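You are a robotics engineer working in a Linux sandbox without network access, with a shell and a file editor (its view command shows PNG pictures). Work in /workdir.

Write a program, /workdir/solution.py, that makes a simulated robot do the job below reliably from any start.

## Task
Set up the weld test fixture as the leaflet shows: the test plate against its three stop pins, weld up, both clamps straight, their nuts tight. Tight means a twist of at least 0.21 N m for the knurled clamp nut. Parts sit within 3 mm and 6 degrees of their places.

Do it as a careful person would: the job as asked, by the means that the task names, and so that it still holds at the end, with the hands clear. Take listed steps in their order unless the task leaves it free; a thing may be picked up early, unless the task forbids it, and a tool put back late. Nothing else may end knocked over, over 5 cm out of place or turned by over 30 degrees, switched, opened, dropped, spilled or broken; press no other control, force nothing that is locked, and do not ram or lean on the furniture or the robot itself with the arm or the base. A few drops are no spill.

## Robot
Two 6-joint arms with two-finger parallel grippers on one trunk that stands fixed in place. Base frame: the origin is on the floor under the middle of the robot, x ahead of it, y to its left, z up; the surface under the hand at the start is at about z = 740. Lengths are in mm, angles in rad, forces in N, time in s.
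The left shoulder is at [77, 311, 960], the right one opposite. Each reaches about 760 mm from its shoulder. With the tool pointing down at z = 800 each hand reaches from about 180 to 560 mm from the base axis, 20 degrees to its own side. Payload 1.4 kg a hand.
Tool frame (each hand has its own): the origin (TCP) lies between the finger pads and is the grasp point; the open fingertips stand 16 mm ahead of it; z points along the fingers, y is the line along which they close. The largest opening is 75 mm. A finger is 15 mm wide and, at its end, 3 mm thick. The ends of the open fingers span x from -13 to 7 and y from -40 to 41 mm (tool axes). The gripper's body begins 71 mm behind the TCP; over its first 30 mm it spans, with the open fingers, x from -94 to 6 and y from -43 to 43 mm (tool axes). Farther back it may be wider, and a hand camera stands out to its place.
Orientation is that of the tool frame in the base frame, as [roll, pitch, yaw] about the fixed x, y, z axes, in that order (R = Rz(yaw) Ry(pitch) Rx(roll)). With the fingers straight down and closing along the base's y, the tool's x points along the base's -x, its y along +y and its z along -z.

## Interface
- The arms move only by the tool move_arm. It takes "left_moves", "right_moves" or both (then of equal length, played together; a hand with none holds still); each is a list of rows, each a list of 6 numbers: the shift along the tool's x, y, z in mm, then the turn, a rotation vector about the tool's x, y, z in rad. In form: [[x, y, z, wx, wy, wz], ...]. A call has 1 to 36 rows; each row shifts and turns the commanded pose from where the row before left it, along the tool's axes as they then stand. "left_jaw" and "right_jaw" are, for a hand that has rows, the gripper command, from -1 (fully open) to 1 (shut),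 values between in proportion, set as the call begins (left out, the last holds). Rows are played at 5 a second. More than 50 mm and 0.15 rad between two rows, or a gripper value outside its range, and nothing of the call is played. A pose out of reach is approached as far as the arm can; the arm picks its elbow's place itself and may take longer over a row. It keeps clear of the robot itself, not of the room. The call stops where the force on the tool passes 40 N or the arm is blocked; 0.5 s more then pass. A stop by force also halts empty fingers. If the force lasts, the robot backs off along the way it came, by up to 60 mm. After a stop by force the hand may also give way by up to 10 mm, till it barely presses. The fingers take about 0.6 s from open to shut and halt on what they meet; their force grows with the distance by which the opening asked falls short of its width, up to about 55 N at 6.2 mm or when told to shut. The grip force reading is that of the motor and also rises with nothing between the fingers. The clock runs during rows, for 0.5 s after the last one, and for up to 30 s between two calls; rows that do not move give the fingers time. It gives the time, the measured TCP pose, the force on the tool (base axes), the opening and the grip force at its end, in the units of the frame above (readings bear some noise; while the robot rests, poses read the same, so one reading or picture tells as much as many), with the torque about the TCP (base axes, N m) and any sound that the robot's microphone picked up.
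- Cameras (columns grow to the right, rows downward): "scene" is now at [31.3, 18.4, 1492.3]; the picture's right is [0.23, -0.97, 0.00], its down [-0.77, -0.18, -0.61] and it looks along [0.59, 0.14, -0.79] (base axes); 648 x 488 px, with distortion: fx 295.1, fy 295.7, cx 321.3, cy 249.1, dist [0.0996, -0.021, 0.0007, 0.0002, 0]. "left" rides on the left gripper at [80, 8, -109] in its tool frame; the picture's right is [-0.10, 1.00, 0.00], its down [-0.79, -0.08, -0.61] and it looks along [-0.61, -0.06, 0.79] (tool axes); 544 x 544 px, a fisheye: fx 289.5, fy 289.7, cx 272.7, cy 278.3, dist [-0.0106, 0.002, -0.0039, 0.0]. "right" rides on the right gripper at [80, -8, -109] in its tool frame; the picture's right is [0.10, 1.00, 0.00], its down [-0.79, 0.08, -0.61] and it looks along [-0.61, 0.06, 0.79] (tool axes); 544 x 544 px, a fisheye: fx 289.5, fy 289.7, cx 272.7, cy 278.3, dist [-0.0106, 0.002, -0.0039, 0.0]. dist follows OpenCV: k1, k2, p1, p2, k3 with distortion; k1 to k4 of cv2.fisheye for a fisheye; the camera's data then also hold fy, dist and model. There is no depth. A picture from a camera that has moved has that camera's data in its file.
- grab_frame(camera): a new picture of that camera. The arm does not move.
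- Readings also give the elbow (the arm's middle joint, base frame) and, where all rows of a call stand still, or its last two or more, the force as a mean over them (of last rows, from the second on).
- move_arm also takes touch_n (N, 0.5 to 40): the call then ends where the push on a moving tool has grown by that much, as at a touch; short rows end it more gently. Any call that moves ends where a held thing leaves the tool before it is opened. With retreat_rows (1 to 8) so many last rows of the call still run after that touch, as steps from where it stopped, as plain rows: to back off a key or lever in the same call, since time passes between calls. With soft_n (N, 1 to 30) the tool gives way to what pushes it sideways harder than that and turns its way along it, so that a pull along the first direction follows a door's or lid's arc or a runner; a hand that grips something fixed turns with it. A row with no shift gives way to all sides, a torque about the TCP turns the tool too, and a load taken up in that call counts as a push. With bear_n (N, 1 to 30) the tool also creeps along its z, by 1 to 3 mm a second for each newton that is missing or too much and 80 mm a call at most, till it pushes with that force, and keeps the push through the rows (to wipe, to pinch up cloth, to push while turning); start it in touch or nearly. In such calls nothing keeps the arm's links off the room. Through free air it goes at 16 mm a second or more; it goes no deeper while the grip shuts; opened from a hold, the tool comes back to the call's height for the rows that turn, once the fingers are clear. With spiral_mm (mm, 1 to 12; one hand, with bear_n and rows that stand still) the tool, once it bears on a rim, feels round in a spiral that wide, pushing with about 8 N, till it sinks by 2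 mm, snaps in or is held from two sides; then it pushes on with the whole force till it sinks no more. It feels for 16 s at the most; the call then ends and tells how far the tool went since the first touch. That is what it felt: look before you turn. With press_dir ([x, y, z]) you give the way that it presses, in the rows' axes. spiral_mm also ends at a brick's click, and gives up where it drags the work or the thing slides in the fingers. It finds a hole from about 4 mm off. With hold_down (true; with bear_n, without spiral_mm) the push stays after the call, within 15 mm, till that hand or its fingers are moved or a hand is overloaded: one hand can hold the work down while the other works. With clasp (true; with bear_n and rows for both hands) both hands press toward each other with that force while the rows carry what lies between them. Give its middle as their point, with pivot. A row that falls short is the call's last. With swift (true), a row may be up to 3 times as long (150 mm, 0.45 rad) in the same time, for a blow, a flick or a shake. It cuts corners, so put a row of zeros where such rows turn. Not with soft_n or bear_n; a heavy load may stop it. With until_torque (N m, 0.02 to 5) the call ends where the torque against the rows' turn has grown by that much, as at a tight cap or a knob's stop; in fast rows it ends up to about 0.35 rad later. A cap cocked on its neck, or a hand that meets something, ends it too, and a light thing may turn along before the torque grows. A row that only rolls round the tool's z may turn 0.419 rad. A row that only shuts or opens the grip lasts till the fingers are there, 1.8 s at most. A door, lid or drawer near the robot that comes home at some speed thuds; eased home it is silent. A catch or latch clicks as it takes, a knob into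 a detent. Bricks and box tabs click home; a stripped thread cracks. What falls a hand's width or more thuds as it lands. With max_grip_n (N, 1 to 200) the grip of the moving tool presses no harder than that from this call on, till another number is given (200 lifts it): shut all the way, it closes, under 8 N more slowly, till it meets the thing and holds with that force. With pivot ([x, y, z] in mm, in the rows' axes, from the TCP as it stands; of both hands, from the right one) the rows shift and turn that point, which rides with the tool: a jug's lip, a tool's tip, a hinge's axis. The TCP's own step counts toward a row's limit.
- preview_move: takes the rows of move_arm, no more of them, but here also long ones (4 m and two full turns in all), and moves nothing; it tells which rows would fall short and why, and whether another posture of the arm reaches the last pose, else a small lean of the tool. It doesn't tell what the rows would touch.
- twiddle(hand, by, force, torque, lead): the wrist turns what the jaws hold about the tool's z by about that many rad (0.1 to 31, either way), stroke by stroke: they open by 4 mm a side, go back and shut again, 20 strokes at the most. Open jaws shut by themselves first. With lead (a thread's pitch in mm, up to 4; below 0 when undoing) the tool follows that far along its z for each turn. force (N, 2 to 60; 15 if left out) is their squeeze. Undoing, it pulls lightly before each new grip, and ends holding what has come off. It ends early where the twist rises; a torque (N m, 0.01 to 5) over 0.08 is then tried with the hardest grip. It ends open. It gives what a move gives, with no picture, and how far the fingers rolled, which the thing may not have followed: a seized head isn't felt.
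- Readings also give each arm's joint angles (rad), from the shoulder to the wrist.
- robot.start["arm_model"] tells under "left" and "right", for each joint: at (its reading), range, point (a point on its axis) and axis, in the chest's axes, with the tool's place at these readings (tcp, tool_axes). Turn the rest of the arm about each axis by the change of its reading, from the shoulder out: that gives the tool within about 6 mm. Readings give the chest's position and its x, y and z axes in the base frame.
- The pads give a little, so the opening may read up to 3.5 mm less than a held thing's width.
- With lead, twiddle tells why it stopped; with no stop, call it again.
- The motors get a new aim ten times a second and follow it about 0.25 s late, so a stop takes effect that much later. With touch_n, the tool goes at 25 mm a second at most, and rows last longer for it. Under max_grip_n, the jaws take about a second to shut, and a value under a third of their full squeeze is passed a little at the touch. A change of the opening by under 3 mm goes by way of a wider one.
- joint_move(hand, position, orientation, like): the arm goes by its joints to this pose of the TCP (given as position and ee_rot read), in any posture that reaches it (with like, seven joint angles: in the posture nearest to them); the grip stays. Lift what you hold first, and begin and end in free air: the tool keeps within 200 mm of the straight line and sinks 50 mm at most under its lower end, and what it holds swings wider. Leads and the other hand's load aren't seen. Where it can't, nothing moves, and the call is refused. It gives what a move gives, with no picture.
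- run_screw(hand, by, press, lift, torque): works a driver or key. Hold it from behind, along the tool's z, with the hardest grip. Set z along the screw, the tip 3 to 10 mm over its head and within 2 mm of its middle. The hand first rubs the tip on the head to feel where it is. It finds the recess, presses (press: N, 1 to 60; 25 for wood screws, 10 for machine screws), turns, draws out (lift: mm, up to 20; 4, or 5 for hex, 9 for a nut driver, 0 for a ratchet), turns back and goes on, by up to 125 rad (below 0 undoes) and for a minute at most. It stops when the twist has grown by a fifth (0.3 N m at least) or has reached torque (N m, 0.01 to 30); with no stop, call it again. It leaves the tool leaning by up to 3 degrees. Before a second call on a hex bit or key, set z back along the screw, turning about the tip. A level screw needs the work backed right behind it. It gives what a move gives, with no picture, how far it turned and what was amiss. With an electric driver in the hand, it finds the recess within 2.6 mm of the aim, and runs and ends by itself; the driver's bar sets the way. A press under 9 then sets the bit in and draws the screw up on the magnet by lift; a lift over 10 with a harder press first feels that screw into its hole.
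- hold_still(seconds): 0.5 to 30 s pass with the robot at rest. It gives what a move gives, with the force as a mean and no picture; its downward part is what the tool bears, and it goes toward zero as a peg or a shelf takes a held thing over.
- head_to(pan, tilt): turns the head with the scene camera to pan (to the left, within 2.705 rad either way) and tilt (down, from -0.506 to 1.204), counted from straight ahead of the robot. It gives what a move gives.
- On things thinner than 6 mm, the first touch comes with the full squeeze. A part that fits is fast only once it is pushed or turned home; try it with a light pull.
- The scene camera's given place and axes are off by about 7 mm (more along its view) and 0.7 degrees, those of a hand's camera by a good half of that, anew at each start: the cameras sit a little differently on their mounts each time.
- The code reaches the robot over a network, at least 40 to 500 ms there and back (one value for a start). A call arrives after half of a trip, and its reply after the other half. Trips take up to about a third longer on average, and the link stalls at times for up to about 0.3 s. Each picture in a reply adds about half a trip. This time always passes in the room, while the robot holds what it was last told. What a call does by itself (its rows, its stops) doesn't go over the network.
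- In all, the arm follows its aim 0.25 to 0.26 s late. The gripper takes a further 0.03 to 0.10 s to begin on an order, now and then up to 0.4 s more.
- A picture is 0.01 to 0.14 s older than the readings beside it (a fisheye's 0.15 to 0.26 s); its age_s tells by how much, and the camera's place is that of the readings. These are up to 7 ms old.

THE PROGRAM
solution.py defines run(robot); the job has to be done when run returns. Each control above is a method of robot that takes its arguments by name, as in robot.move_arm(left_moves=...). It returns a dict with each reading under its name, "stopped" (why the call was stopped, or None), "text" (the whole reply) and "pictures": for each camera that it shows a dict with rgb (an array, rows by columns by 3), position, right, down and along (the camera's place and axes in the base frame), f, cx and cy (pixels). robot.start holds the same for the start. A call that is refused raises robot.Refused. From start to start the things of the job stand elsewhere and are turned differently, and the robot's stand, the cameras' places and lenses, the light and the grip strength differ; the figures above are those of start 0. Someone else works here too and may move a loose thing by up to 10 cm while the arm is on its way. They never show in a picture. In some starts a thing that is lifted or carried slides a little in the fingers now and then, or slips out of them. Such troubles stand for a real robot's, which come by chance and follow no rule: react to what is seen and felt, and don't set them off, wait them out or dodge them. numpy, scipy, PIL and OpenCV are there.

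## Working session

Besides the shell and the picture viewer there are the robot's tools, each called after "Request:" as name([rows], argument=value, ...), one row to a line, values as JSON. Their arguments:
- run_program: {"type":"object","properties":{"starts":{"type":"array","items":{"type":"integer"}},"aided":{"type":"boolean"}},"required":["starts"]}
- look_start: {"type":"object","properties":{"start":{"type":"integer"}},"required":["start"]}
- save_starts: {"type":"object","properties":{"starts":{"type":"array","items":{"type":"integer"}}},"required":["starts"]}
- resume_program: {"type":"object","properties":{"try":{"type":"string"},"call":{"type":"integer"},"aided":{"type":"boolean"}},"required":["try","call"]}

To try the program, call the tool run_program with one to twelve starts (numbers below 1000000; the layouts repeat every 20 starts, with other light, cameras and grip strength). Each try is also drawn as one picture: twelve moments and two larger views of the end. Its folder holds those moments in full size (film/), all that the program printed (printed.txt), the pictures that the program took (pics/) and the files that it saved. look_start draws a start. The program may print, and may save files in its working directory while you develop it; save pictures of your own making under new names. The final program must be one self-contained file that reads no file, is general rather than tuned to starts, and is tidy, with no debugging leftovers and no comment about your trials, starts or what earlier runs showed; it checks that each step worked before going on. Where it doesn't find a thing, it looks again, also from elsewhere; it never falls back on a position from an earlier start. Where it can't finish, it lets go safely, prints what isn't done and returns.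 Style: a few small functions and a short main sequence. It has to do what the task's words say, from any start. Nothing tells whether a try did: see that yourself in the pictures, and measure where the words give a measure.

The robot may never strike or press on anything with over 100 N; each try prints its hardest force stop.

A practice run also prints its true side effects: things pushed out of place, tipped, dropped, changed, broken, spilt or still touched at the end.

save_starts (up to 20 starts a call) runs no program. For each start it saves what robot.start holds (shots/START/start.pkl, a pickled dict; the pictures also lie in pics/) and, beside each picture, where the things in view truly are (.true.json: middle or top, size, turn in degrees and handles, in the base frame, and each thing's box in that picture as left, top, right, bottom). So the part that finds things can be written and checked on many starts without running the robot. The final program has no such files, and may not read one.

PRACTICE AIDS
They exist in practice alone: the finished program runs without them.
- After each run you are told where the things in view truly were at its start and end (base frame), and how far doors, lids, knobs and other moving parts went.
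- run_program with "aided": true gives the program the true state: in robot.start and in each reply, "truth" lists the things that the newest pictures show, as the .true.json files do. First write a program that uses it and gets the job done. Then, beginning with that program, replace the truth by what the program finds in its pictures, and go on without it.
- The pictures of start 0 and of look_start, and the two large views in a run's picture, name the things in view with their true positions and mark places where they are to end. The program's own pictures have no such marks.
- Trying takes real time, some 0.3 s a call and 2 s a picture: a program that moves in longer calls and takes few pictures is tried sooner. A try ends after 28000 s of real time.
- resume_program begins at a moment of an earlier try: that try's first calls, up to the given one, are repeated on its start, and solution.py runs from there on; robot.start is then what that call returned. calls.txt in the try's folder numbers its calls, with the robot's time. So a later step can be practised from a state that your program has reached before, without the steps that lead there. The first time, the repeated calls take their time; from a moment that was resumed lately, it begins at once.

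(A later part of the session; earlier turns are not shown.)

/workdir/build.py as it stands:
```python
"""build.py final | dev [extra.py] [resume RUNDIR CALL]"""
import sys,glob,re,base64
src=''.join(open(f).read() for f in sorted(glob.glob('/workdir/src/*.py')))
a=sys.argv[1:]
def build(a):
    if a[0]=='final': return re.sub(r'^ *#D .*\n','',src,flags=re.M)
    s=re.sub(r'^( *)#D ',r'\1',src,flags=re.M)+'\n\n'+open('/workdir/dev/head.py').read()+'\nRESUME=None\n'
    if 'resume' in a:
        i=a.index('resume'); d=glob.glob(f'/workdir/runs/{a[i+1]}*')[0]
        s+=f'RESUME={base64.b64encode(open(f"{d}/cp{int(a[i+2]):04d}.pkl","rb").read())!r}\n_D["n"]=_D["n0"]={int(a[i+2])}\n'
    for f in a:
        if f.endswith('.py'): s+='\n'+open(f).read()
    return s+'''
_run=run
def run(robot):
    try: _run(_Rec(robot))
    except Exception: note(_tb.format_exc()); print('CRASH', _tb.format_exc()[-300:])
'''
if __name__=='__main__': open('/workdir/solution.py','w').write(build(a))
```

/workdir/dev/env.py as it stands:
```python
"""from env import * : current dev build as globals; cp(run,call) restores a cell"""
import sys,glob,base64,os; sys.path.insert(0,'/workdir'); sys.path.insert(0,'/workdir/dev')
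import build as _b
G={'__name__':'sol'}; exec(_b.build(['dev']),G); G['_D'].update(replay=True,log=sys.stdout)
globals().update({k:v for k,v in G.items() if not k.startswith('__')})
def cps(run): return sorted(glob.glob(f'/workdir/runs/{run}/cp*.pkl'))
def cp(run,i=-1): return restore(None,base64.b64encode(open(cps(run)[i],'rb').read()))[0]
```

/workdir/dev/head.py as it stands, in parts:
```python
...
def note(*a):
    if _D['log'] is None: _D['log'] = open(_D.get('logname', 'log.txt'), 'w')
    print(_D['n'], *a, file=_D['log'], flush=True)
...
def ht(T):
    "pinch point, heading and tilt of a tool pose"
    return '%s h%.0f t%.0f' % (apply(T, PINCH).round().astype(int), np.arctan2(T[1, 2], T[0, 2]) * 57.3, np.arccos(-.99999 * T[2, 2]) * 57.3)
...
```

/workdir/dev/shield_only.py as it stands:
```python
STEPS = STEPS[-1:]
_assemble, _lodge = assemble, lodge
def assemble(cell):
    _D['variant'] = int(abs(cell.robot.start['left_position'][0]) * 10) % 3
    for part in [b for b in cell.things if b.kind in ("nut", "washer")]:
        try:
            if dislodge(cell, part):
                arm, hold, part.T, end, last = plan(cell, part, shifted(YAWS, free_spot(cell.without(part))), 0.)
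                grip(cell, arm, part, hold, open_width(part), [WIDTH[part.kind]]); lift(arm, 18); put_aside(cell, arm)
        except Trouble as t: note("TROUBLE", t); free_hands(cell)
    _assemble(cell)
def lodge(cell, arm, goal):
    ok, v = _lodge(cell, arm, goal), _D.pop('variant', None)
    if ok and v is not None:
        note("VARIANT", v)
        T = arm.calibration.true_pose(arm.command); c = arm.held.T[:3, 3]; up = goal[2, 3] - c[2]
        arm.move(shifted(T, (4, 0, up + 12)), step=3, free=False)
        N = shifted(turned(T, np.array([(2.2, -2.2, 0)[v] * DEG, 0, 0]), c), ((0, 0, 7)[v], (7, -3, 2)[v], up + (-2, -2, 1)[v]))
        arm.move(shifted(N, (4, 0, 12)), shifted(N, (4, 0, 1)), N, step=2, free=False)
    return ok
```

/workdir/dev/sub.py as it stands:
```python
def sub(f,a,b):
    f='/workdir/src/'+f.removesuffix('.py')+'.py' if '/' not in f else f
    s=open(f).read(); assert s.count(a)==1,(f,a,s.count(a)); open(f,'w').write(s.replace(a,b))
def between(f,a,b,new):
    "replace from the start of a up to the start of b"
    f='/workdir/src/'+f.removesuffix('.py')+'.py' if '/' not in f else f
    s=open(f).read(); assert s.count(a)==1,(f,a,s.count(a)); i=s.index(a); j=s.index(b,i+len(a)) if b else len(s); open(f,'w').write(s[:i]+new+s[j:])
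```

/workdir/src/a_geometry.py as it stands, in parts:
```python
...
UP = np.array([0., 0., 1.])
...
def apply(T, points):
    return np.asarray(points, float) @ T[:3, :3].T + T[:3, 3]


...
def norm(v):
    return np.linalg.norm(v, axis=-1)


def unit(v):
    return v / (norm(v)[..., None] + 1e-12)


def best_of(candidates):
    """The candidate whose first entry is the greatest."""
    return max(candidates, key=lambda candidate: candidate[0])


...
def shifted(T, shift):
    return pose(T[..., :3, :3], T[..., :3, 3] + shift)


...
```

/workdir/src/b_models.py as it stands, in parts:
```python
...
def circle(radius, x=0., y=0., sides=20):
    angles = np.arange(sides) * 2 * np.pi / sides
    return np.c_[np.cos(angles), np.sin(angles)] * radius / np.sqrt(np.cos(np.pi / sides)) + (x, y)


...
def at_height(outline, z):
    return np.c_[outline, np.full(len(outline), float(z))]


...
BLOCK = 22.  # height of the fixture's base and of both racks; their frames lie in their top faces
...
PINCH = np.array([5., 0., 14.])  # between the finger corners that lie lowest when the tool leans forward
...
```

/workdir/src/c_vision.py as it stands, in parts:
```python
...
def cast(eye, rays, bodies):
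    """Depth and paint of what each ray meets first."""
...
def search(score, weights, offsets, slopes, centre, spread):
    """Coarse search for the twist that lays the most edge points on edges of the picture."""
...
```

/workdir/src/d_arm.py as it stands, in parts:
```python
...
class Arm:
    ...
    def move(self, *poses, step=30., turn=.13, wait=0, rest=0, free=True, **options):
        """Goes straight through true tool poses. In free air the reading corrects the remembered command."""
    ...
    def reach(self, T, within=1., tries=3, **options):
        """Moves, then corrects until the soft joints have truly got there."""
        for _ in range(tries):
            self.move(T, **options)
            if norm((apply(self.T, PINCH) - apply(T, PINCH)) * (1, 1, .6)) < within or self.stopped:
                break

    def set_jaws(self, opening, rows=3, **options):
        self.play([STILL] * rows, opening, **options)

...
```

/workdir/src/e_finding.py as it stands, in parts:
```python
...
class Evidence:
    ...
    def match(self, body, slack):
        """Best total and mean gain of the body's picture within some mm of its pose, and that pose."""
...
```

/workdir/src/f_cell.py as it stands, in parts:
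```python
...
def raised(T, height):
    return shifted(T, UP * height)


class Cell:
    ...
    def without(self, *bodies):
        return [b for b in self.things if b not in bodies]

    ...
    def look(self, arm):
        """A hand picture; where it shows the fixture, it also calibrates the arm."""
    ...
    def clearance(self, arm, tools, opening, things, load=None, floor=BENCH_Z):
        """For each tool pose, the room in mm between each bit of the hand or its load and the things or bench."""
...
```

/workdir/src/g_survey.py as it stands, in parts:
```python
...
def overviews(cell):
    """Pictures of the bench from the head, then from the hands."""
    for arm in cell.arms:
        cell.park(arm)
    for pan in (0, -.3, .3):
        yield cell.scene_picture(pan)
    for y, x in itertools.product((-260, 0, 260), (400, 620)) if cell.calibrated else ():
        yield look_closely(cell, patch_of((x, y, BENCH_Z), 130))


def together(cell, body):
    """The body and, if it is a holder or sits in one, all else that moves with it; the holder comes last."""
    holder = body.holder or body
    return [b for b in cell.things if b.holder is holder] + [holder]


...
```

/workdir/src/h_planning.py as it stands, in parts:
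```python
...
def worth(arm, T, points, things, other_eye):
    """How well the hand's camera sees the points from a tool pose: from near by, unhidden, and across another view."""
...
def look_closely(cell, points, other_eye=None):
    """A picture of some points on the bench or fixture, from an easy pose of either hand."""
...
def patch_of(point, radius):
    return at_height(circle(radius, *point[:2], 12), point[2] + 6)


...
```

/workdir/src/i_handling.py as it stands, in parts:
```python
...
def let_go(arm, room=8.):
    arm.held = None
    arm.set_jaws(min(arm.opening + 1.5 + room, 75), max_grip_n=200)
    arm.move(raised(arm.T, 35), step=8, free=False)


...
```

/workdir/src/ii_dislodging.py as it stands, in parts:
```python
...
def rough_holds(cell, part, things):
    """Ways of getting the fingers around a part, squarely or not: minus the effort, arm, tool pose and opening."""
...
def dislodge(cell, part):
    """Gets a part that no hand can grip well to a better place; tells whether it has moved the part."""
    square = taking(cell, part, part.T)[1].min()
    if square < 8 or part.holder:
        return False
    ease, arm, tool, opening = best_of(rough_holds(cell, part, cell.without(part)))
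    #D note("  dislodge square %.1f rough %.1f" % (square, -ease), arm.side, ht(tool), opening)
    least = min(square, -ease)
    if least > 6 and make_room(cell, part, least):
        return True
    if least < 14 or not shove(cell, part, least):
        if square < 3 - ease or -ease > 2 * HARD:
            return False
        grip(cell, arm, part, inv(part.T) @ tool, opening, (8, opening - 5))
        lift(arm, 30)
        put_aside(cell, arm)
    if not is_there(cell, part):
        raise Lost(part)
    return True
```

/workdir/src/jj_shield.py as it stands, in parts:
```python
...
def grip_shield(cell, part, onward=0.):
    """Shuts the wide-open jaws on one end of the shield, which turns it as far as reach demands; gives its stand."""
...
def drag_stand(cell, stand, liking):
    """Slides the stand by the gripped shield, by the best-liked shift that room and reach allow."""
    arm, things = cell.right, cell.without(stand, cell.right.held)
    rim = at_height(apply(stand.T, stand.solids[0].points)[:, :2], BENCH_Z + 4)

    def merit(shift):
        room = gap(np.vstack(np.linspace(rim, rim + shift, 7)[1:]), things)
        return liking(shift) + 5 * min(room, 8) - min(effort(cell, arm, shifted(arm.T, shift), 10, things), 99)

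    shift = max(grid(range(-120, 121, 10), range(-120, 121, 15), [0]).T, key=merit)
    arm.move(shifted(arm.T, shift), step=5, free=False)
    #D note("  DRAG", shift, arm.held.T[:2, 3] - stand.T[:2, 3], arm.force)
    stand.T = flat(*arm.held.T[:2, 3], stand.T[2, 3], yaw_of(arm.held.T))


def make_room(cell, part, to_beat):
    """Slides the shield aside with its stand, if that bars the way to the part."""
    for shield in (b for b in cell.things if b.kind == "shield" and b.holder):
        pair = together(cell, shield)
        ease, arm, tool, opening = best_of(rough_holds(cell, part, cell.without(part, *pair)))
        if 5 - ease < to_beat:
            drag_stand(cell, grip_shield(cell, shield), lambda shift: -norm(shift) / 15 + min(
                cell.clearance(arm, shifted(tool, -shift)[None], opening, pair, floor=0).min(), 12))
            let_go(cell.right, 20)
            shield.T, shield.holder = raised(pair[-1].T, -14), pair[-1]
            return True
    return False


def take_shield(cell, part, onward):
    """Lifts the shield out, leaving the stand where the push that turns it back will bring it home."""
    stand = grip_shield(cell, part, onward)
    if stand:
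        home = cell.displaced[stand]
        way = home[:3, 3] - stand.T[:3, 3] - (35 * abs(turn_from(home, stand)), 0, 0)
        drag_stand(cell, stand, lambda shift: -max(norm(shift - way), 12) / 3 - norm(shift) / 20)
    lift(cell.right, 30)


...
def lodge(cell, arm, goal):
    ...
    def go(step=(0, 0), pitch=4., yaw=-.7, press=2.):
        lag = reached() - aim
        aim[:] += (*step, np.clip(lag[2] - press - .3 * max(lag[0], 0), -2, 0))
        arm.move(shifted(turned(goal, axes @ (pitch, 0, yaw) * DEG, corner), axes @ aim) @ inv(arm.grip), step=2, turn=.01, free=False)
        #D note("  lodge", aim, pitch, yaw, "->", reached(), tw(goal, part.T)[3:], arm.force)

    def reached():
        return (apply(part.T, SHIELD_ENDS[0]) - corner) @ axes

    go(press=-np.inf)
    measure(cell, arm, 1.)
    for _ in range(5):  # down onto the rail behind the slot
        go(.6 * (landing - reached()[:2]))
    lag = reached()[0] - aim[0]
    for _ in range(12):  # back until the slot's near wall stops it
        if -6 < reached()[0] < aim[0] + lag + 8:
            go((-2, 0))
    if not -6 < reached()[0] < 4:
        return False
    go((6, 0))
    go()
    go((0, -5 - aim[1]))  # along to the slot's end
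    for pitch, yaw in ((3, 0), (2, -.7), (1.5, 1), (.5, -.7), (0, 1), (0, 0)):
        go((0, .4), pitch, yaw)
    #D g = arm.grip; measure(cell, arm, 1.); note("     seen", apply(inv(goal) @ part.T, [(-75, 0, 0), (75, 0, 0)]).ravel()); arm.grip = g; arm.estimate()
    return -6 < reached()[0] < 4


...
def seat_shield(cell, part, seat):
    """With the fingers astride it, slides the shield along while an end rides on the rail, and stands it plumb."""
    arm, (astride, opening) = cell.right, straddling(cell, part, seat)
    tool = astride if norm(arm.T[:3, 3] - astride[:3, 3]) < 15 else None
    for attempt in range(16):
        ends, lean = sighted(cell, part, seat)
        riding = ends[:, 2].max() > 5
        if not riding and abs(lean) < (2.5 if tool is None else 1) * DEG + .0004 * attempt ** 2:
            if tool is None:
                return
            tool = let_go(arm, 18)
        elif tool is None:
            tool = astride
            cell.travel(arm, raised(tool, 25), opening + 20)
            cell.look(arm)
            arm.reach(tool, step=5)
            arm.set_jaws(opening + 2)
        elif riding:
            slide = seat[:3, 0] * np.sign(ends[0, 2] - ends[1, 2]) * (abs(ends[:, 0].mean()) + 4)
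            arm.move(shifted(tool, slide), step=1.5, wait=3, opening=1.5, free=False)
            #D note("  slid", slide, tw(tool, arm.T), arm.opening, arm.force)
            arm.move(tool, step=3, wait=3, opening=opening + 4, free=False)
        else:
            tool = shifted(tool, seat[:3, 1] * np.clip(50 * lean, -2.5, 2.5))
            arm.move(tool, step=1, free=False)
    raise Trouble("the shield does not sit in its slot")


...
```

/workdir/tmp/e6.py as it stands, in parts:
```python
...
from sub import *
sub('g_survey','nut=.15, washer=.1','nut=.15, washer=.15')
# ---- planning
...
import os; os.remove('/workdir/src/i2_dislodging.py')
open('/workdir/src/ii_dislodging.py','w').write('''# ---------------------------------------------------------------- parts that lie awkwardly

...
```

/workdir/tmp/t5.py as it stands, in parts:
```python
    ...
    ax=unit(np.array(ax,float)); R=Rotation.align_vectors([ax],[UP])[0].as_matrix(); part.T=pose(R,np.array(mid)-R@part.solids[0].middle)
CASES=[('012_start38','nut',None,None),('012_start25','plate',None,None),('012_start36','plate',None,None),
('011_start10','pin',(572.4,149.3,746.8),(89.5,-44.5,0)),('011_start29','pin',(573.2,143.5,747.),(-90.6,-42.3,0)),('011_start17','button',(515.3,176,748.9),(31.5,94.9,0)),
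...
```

```bash
cd /workdir && ./lg 019_start38 56 77 'find|presence|CHECKP'; echo; ./lg 019_start39 66 92 | cut -c1-120; echo; ./lg 019_start35 110 143 | cut -c1-120 | grep -v "4.0 -0.7 -> \[[ ]*[2-9]"; rm -f tmp/a.png; python3 dev/pics.py 019_start38:71 019_start38:74 019_start58:63 019_start58:66 019_start58:55:430:230:160 019_start58:57:330:230:160
```

```text
56   dislodge square 63.8 rough 12.8 right [ 679 -234  754] h2 t33 40.57137993059118
56   shield plan 3.1 turn -15 [ 599 -291  806] h73 t48
56   travel right [ 596.7 -297.7  884.1] top 990 merit 10.0
59   look right 0.86/124 [-1.1 -0.2  0.2 -0.   0.   0. ]
59   refit stand 0.58/51 [ 0.6  7.2 -1.2 -0.  -0.  -1. ] [ 621.1 -228.9  760.8]
59   refit shield 0.88/31 [ 0.7 -0.7  0.   0.9 -3.   0.3] [ 621.8 -229.7  746.8]
59   travel right [ 597.4 -290.9  843.9] top 884 merit 4.0
62   look right 0.93/94 [-0.   0.1 -0.1 -0.1 -0.   0. ]
62   refit stand 0.65/57 [ 0.5  1.1 -0.3 -0.   0.  -0. ] [ 621.6 -227.9  760.5]
62   refit shield 0.89/30 [ 0.  -0.1  0.  -0.7  0.4 -0.1] [ 622.4 -228.7  746.6]
64   at grasp [-0.2 -0.2  0.6 -0.1  0.1 -0. ] [-10.5   3.8  -0.4]
65   closed [ 4.7 -0.9  1.  -0.3 -1.2  0.1] [ 4.2 -1.7 -0.1] 2.4
66   DRAG [-20.  15.   0.] [-7.2  9.3] [ 6.3 -4.  -0.1]
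68   plan nut right take 21.7 on 0.1 direct 21.8 from [ 685 -233  751] h-18 t36 to [400   0 751] h36 t36 True
69   travel right [ 681.3 -232.1  830.2] top 880 merit 4.0
72   look right False [0. 0. 0. 0. 0. 0.]
72   refit nut 0.61/14 [-0.2  0.4  0.   0.   0.   0. ] [ 685.2 -233.   740. ]
72   travel right [ 681.1 -231.7  783.3] top 830 merit 4.0
75   look right False [0. 0. 0. 0. 0. 0.]
75   refit nut 0.00/0 [0. 0. 0. 0. 0. 0.] [ 685.2 -233.   740. ]
75 TROUBLE the nut is not where it was
77 STEP shield [70.6  0.   0. ]
77   shield plan 5.3 turn -7 [ 590 -272  805] h66 t69

66   DRAG [-20. -15.   0.] [-13.3  -9.7] [7.4 3.2 0. ]
67   lean [  0.    0.   13.    0.2 -22.   -0. ]
73   measure shield 1.5 0 0 0.74/68 [ 0.6 -5.1 -0.5 -0.4 -0.3 -0.3]
74   lodge [2. 7. 5.] 4.0 -0.7 -> [0.1 4.4 3. ] [ 3.4  0.2 -1.3] [-1.4 -0.8  1. ]
77   measure shield 1.0 0 0 0.61/56 [-0.2 -0.4  0.5 -0.1 -0.1 -0.2]
78   lodge [2.9 7.9 3. ] 4.0 -0.7 -> [2.1 6.5 2. ] [ 3.4  0.  -1.2] [-6.4 -1.  -0.1]
79   lodge [3.7 8.2 1. ] 4.0 -0.7 -> [4.  6.2 1.2] [ 3.5 -0.1 -1.2] [-7.3 -1.4  1.8]
80   lodge [ 3.4  8.6 -0.9] 4.0 -0.7 -> [4.6 7.6 0.5] [ 3.9 -0.6 -1.2] [-13.2  -4.4   3.6]
81   lodge [ 2.7  8.3 -1.9] 4.0 -0.7 -> [4.5 7.7 1. ] [ 3.9 -0.6 -1. ] [-5.1  0.1  2. ]
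82   lodge [ 2.1  7.9 -1.9] 4.0 -0.7 -> [4.4 7.8 1.1] [ 4.  -1.2 -0.7] [ 6.5  1.2 -0.6]
83   lodge [ 0.1  7.9 -1.9] 4.0 -0.7 -> [3.  7.4 2. ] [ 4.  -1.5 -0.7] [14.4  4.  -3.5]
84   lodge [-1.9  7.9 -1.9] 4.0 -0.7 -> [1.4 7.3 1.3] [ 4.1 -1.5 -0.6] [ 7.1  1.5 -1.1]
85   lodge [-3.9  7.9 -1.9] 4.0 -0.7 -> [-1.4  7.3  1.2] [ 4.  -1.4 -0.7] [ 6.8  1.8 -1.3]
86   lodge [-5.9  7.9 -1.9] 4.0 -0.7 -> [-2.6  6.2 -0.5] [ 3.7 -1.4 -1.1] [ 7.7  1.9 -2. ]
87   lodge [-7.9  7.9 -3.5] 4.0 -0.7 -> [-3.2  6.3 -0.8] [ 3.8 -2.  -1.2] [ 8.9  2.2 -2.5]
88   lodge [-9.9  7.9 -4.2] 4.0 -0.7 -> [-3.3  5.5 -0.3] [ 3.6 -2.3 -1.5] [ 8.5  0.8 -2.7]
89   lodge [-11.9   7.9  -4.3] 4.0 -0.7 -> [-3.6  5.3  0.1] [ 3.6 -2.6 -1.8] [ 9.6  2.  -1.8]
90   lodge [-13.9   7.9  -4.4] 4.0 -0.7 -> [-4.6  5.7  0.6] [ 3.7 -3.1 -1.6] [ 8.6  1.3 -1.9]
91   lodge [-15.9   7.9  -4.4] 4.0 -0.7 -> [-9.   5.8  1.7] [ 3.7 -2.7 -1.4] [ 2.7  1.2 -0.4]
92 TROUBLE the shield has missed its slot ['do_step', 'set_shield']
92   lean [  0.    0.   13.    0.2 -22.   -0. ]

113   measure shield 1.5 0 0 0.68/66 [ 0.1 -0.8  5.3  0.5 -0.6 -0.5]
117   measure shield 1.0 0 0 0.68/64 [ 0.4 -0.7  0.1 -0.  -0.1 -0. ]
124   lodge [-2.3  6.2 -5.1] 4.0 -0.7 -> [ 0.6  8.5 -5.1] [ 4.3 -1.3  0.1] [-10.6  -0.4   1.8]
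125   lodge [-4.3  6.2 -7.1] 4.0 -0.7 -> [ 1.   6.5 -8.9] [ 3.6 -1.5 -0.3] [-5.7  1.3 -0.1]
126   lodge [-6.3  6.2 -9.1] 4.0 -0.7 -> [  1.9   5.7 -11.2] [ 3.8 -2.4 -0.7] [ 8.6  0.7 -2. ]
127   lodge [ -8.3   6.2 -11.1] 4.0 -0.7 -> [  1.2   6.5 -11.2] [ 3.5 -2.8 -0.6] [-6.3 -0.7 -0.4]
128   lodge [-10.3   6.2 -13.1] 4.0 -0.7 -> [  0.9   7.2 -11.3] [ 3.9 -3.1 -0.8] [10.3  1.2  0.3]
129   lodge [ -4.3   6.2 -15.1] 4.0 -0.7 -> [  1.2   6.7 -13. ] [ 4.  -1.5 -0.7] [-5.5 -0.1  1.7]
130   lodge [ -4.3   6.2 -16.7] 4.0 -0.7 -> [  1.1   7.2 -14.2] [ 4.2 -1.3 -0.7] [-4.5 -0.6  3.2]
132   lodge [ -4.3  -4.6 -18. ] 3 0 -> [  3.9   0.5 -13.2] [ 3.9 -3.1  0.7] [-1.2  5.5  0.4]
133   lodge [ -4.3  -4.2 -18. ] 2 -0.7 -> [  3.2   2.2 -12.8] [ 3.6 -2.9  0.6] [ 9.3  2.6 -0.4]
134   lodge [ -4.3  -3.8 -18. ] 1.5 1 -> [  3.8  -0.2 -13. ] [ 2.7 -2.4  1. ] [7.3 3.  2.6]
135   lodge [ -4.3  -3.4 -18. ] 0.5 -0.7 -> [  1.7   2.7 -12.6] [ 2.3 -2.7  0.7] [ 9.1 -0.4  0.2]
136   lodge [ -4.3  -3.  -18. ] 0 1 -> [  2.5   1.7 -12.3] [ 1.5 -2.3  1.2] [8.2 0.8 3.1]
137   lodge [ -4.3  -2.6 -18. ] 0 0 -> [  2.    1.7 -12.4] [ 1.5 -2.7  0.8] [7.9 0.2 1.4]
140   measure shield 1.0 0 0 0.69/43 [-0.4  0.8  2.3  2.6  0.1  0.2]
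140      seen [-70.1  -1.4 -12.1  79.5  -0.3  -0.9]
140   straddle 1.914487953088988 [642 -63 825] h86 t77
143   uprighted [-2.2  0.5 -4.3 -0.1 -0.4  0.1] [ 6.5 -0.2 -1.4]
```

View /workdir/tmp/a.png

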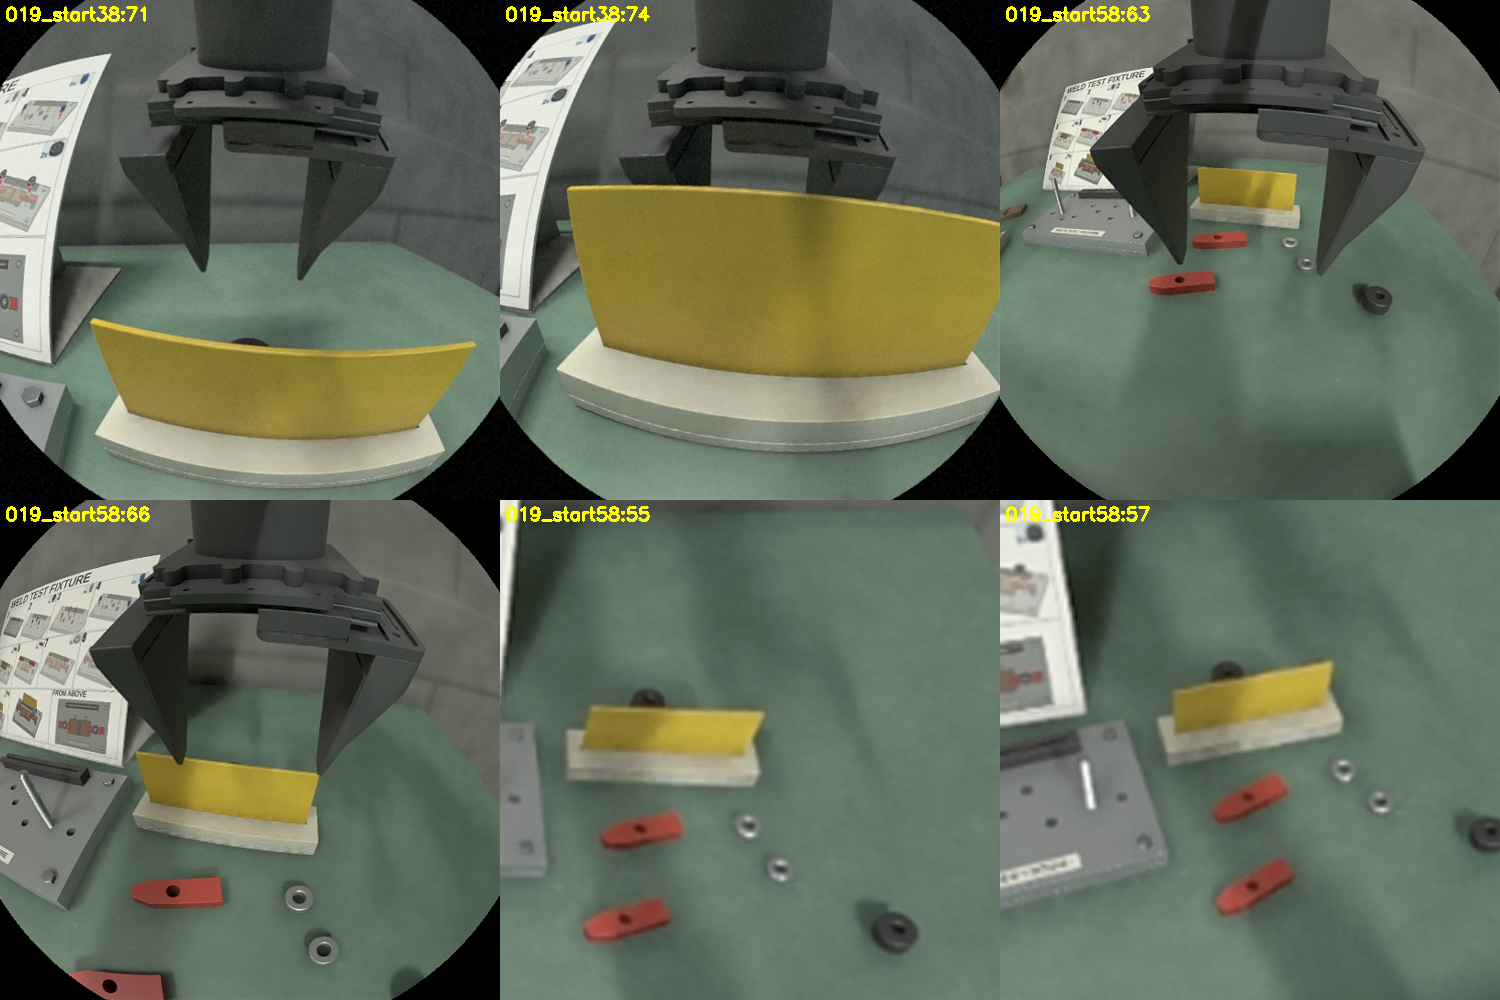

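```bash
cd /workdir && grep "find nut" runs/019_start58/log.txt | head -6 | cut -c1-200; python3 - <<'E'
import re,glob,numpy as np,collections
np.set_printoptions(precision=1,suppress=True)
D=collections.defaultdict(list)
for f in glob.glob('/workdir/runs/012_*/log.txt'):
    for l in open(f):
        m=re.match(r'\d+ STEP (\w+)',l)
        if m: k=m[1]
        m=re.search(r'at grasp \[(.*?)\]',l)
        if m: D[k].append(np.array(m[1].split(),float)[:3])
for k,v in D.items(): v=np.array(v); print(k,len(v),v.mean(0),v.std(0),np.abs(v).max(0))
E
grep -n "reach(" src/*.py; cat runs/012_*/log.txt | grep TROUBLE | cut -d' ' -f3- | sort | uniq -c | sort -rn | cut -c1-150
```

```text
56   find nut [('0.41', array([ 433., -396.])), ('0.41', array([ 433., -396.])), ('0.41', array([ 433., -396.]))]
56   find nut []
58   find nut []
60   find nut []
63   find nut []
66   find nut []
button 33 [-0.1  0.1 -0. ] [0.4 0.4 0.7] [1.1 0.9 1.8]
pin 33 [ 0.  -0.1 -0. ] [0.6 0.4 0.6] [1.3 0.9 1.5]
post 22 [-0.  -0.1  0.4] [0.6 0.5 0.8] [1.3 0.9 1.9]
plate 15 [ 0.3 -0.3  0.4] [0.6 0.5 0.5] [1.7 1.1 1.7]
clamp 22 [-0.1 -0.3  0.9] [0.6 0.3 0.7] [1.9 0.9 2.5]
washer 18 [-0.   0.1  0.8] [0.7 0.4 0.5] [1.5 0.8 2. ]
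nut 19 [ 0.1  0.5 -0.2] [0.5 0.5 0.7] [1.  1.5 1.3]
shield 8 [1.2 0.7 1.3] [1.4 0.6 1.6] [2.7 2.  3.1]
src/d_arm.py:207:    def reach(self, T, within=1., tries=3, **options):
src/i_handling.py:49:    arm.reach(tool(), 1., 3, step=4, free=False)
src/jj_shield.py:157:            arm.reach(tool, step=5)
     10 the plate is out of reach ['do_step', 'set_plate', 'bring', 'drag_nearer']
      8 the shield cannot be gripped as it lies ['do_step', 'set_shield', 'take_shield']
      5 the shield cannot be pushed into place ['do_step', 'seat_shield', 'push']
      5 the nut is out of reach ['do_step', 'set_round', 'bring', 'drag_nearer']
      3 the washer is not where it was ['do_step', 'set_round', 'bring', 'grip']
      2 the shield is not where it was ['do_step', 'seat_shield', 'lean_of', 'inspect']
      2 the nut is not where it was ['do_step', 'set_round', 'mate', 'hover', 'travel', 'follow', 'move', 'play']
      1 the nut is not where it was ['do_step', 'set_round', 'bring', 'grip']
```

```bash
cd /workdir && export OMP_NUM_THREADS=1 OPENBLAS_NUM_THREADS=1 && python3 - <<'E'
import sys,re; sys.path.insert(0,'dev')
from sub import *
between('d_arm','    def reach(self','    def set_jaws','''    def reach(self, T, step=4.):
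        """Moves, then aims beyond the pose by as much as the soft joints fall short of it; gives that aim."""
        aim, short = T, np.zeros(3)
        for _ in range(3):
            aim = shifted(aim, np.clip(.8 * short, (-12, -12, -1), 12))
            self.move(aim, step=step, free=False)
            short = (apply(T, PINCH) - apply(self.T, PINCH)) * (1, 1, .6)
            if norm(short) < 1.5 or self.stopped:
                break
        return aim

''')
sub('i_handling','arm.reach(tool(), 1., 3, step=4, free=False)','arm.reach(tool())')
sub('jj_shield','''            tool = astride
            cell.travel(arm, raised(tool, 25), opening + 20)
            cell.look(arm)
            arm.reach(tool, step=5)
''','''            cell.travel(arm, raised(astride, 25), opening + 20)
            cell.look(arm)
            tool = arm.reach(astride)
''')
sub('jj_shield','    arm.move(shifted(arm.T, shift), step=5, free=False)\n','    arm.reach(shifted(arm.T, shift))\n')
between('jj_shield','def make_room','def take_shield','''def make_room(cell, part):
    """Slides the shield aside with its stand if it bars the hand's way to the part, or its view; tells whether it did."""
    shield = next(b for b in cell.things if b.kind == "shield")
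    if not shield.holder or norm(shield.middle - part.middle) > 200:
        return False
    pair, points = together(cell, shield), patch_of(part.middle - 6 * UP, part.solids[0].radius)
    _, arm, tool, opening = best_of(rough_holds(cell, part, cell.without(part, *pair)))

    def freedom(shift):
        tools = shifted(tool, -shift - np.r_[at_height(circle(12, sides=4), 0), [(0, 0, -30)]])
        seen = [worth(arm, T, points + (T - tool)[:3, 3], things) for things in (pair, []) for T in raised(tools[:4], 0)]
        return min(cell.clearance(arm, tools, opening, pair, floor=0).min(), 5) + 20 * (sum(seen[:4]) / (sum(seen[4:]) + 1e-9) - 1)

    #D note("  freedom %.1f" % freedom(np.zeros(3)))
    if freedom(np.zeros(3)) > -14:
        return False
    drag_stand(cell, grip_shield(cell, shield), lambda shift: freedom(shift) - norm(shift) / 20)
    let_go(cell.right, 20)
    shield.T, shield.holder = raised(pair[-1].T, -14), pair[-1]
    return True


''')
between('jj_shield','    def freedom(shift):','    #D note("  freedom','''    def freedom(shift):
        shifts, eye = shift + at_height(circle(8, sides=4), 0), (raised(tool, 20) @ arm.mount)[:3, 3]
        hidden = np.mean([cast(eye - s, unit(points - eye), pair)[0] < norm(points - eye) for s in shifts])
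        return min(cell.clearance(arm, shifted(tool, -shifts), opening, pair, floor=0).min(), 5) - 30 * hidden

''')
sub('jj_shield','''        aim[:] += (*step, np.clip(lag[2] - press - .3 * max(lag[0], 0), -2, 0))
''','''        aim[:] += (*step, np.clip(lag[2] - press - .3 * max(lag[0], 0), max(-2, -9 - aim[2]), 0))
''')
between('jj_shield','    lag = reached()[0] - aim[0]','    go((0, -5 - aim[1]))','''    slack, level = reached()[0] - aim[0], reached()[2]
    for _ in range(12):  # back until it sinks in, or the slot's near wall stops it
        x, _, z = reached()
        if -6 < x < aim[0] + slack + 7 and (z > level - 1.3 or x > 2):
            go((-2, 0))
    if not -6 < reached()[0] < 4:
        return False
    go((reached()[0] - aim[0] - slack - 3, 0), press=3.5)
    go(press=3.5)
''')
sub('ii_dislodging','''    if least > 6 and make_room(cell, part, least):
        return True
''','')
sub('i_handling','        if dislodge(cell, part):','        if make_room(cell, part) or dislodge(cell, part):')
sub('g_survey','''    for y, x in itertools.product((-260, 0, 260)''','''    for stand in [b for b in cell.things if b.kind == "stand"]:
        for aside in (30, -30):
            yield look_closely(cell, patch_of(stand.T[:3, 3] + (55, aside, -BLOCK), 25))
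    for y, x in itertools.product((-260, 0, 260)''')
E
sed -i 's/if dislodge(cell, part):/if make_room(cell, part) or dislodge(cell, part):/' dev/shield_only.py
cat > tmp/t7.py <<'E'
import sys,time; sys.path.insert(0,'/workdir/dev')
from env import *
cell=cp('012_start38'); part=next(b for b in cell.without(*cell.placed) if b.kind=='nut')
stand=next(b for b in cell.things if b.kind=='stand')
def travel(arm,tool,*a,**k): print(arm.side,ht(tool),(tool@arm.mount)[:3,3], 'worth %.2f'%(224*worth(arm,tool,P,cell.things,None)))
cell.travel=travel; cell.look=lambda arm:None
for dx in (0,40,80):
  for b in cell.things:
    if b.kind in('stand','shield'): b.T=shifted(b.T,(40*(dx>0),0,0))
  for aside in (30,-30):
    P=patch_of(stand.T[:3,3]+(55,aside,-22),25); look_closely(cell,P)
E
python3 tmp/t7.py
```

```text
left [ 611 -117  855] h-54 t65 [534.6   1.4 845.7] worth 0.29
right [ 676 -266  855] h54 t65 [ 595.1 -388.7  841. ] worth 0.58
left [610 -61 855] h-54 t65 [533.5  58.  845.7] worth 0.33
right [ 687 -307  855] h54 t65 [ 605.8 -429.2  841. ] worth 0.65
right [ 716 -177  855] h-36 t65 [593.4 -96.  841. ] worth 0.22
right [ 756 -266  855] h36 t65 [ 641.3 -357.7  841. ] worth 0.42
```

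```bash
cd /workdir && ls && wc -l src/*.py && cat build.py
```

```text
build.py
dev
lg
old
pics
runs
shots
solution.py
src
start0
tmp
  102 src/a_geometry.py
  187 src/b_models.py
  162 src/c_vision.py
  255 src/d_arm.py
  132 src/e_finding.py
  157 src/f_cell.py
  111 src/g_survey.py
  140 src/h_planning.py
  191 src/i_handling.py
   78 src/ii_dislodging.py
  133 src/j_steps.py
  192 src/jj_shield.py
  125 src/k_main.py
 1965 total
"""build.py final | dev [extra.py] [resume RUNDIR CALL]"""
import sys,glob,re,base64
src=''.join(open(f).read() for f in sorted(glob.glob('/workdir/src/*.py')))
a=sys.argv[1:]
def build(a):
    if a[0]=='final': return re.sub(r'^ *#D .*\n','',src,flags=re.M)
    s=re.sub(r'^( *)#D ',r'\1',src,flags=re.M)+'\n\n'+open('/workdir/dev/head.py').read()+'\nRESUME=None\n'
    if 'resume' in a:
        i=a.index('resume'); d=glob.glob(f'/workdir/runs/{a[i+1]}*')[0]
        s+=f'RESUME={base64.b64encode(open(f"{d}/cp{int(a[i+2]):04d}.pkl","rb").read())!r}\n_D["n"]=_D["n0"]={int(a[i+2])}\n'
    for f in a:
        if f.endswith('.py'): s+='\n'+open(f).read()
    return s+'''
_run=run
def run(robot):
    try: _run(_Rec(robot))
    except Exception: note(_tb.format_exc()); print('CRASH', _tb.format_exc()[-300:])
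'''
if __name__=='__main__': open('/workdir/solution.py','w').write(build(a))
```

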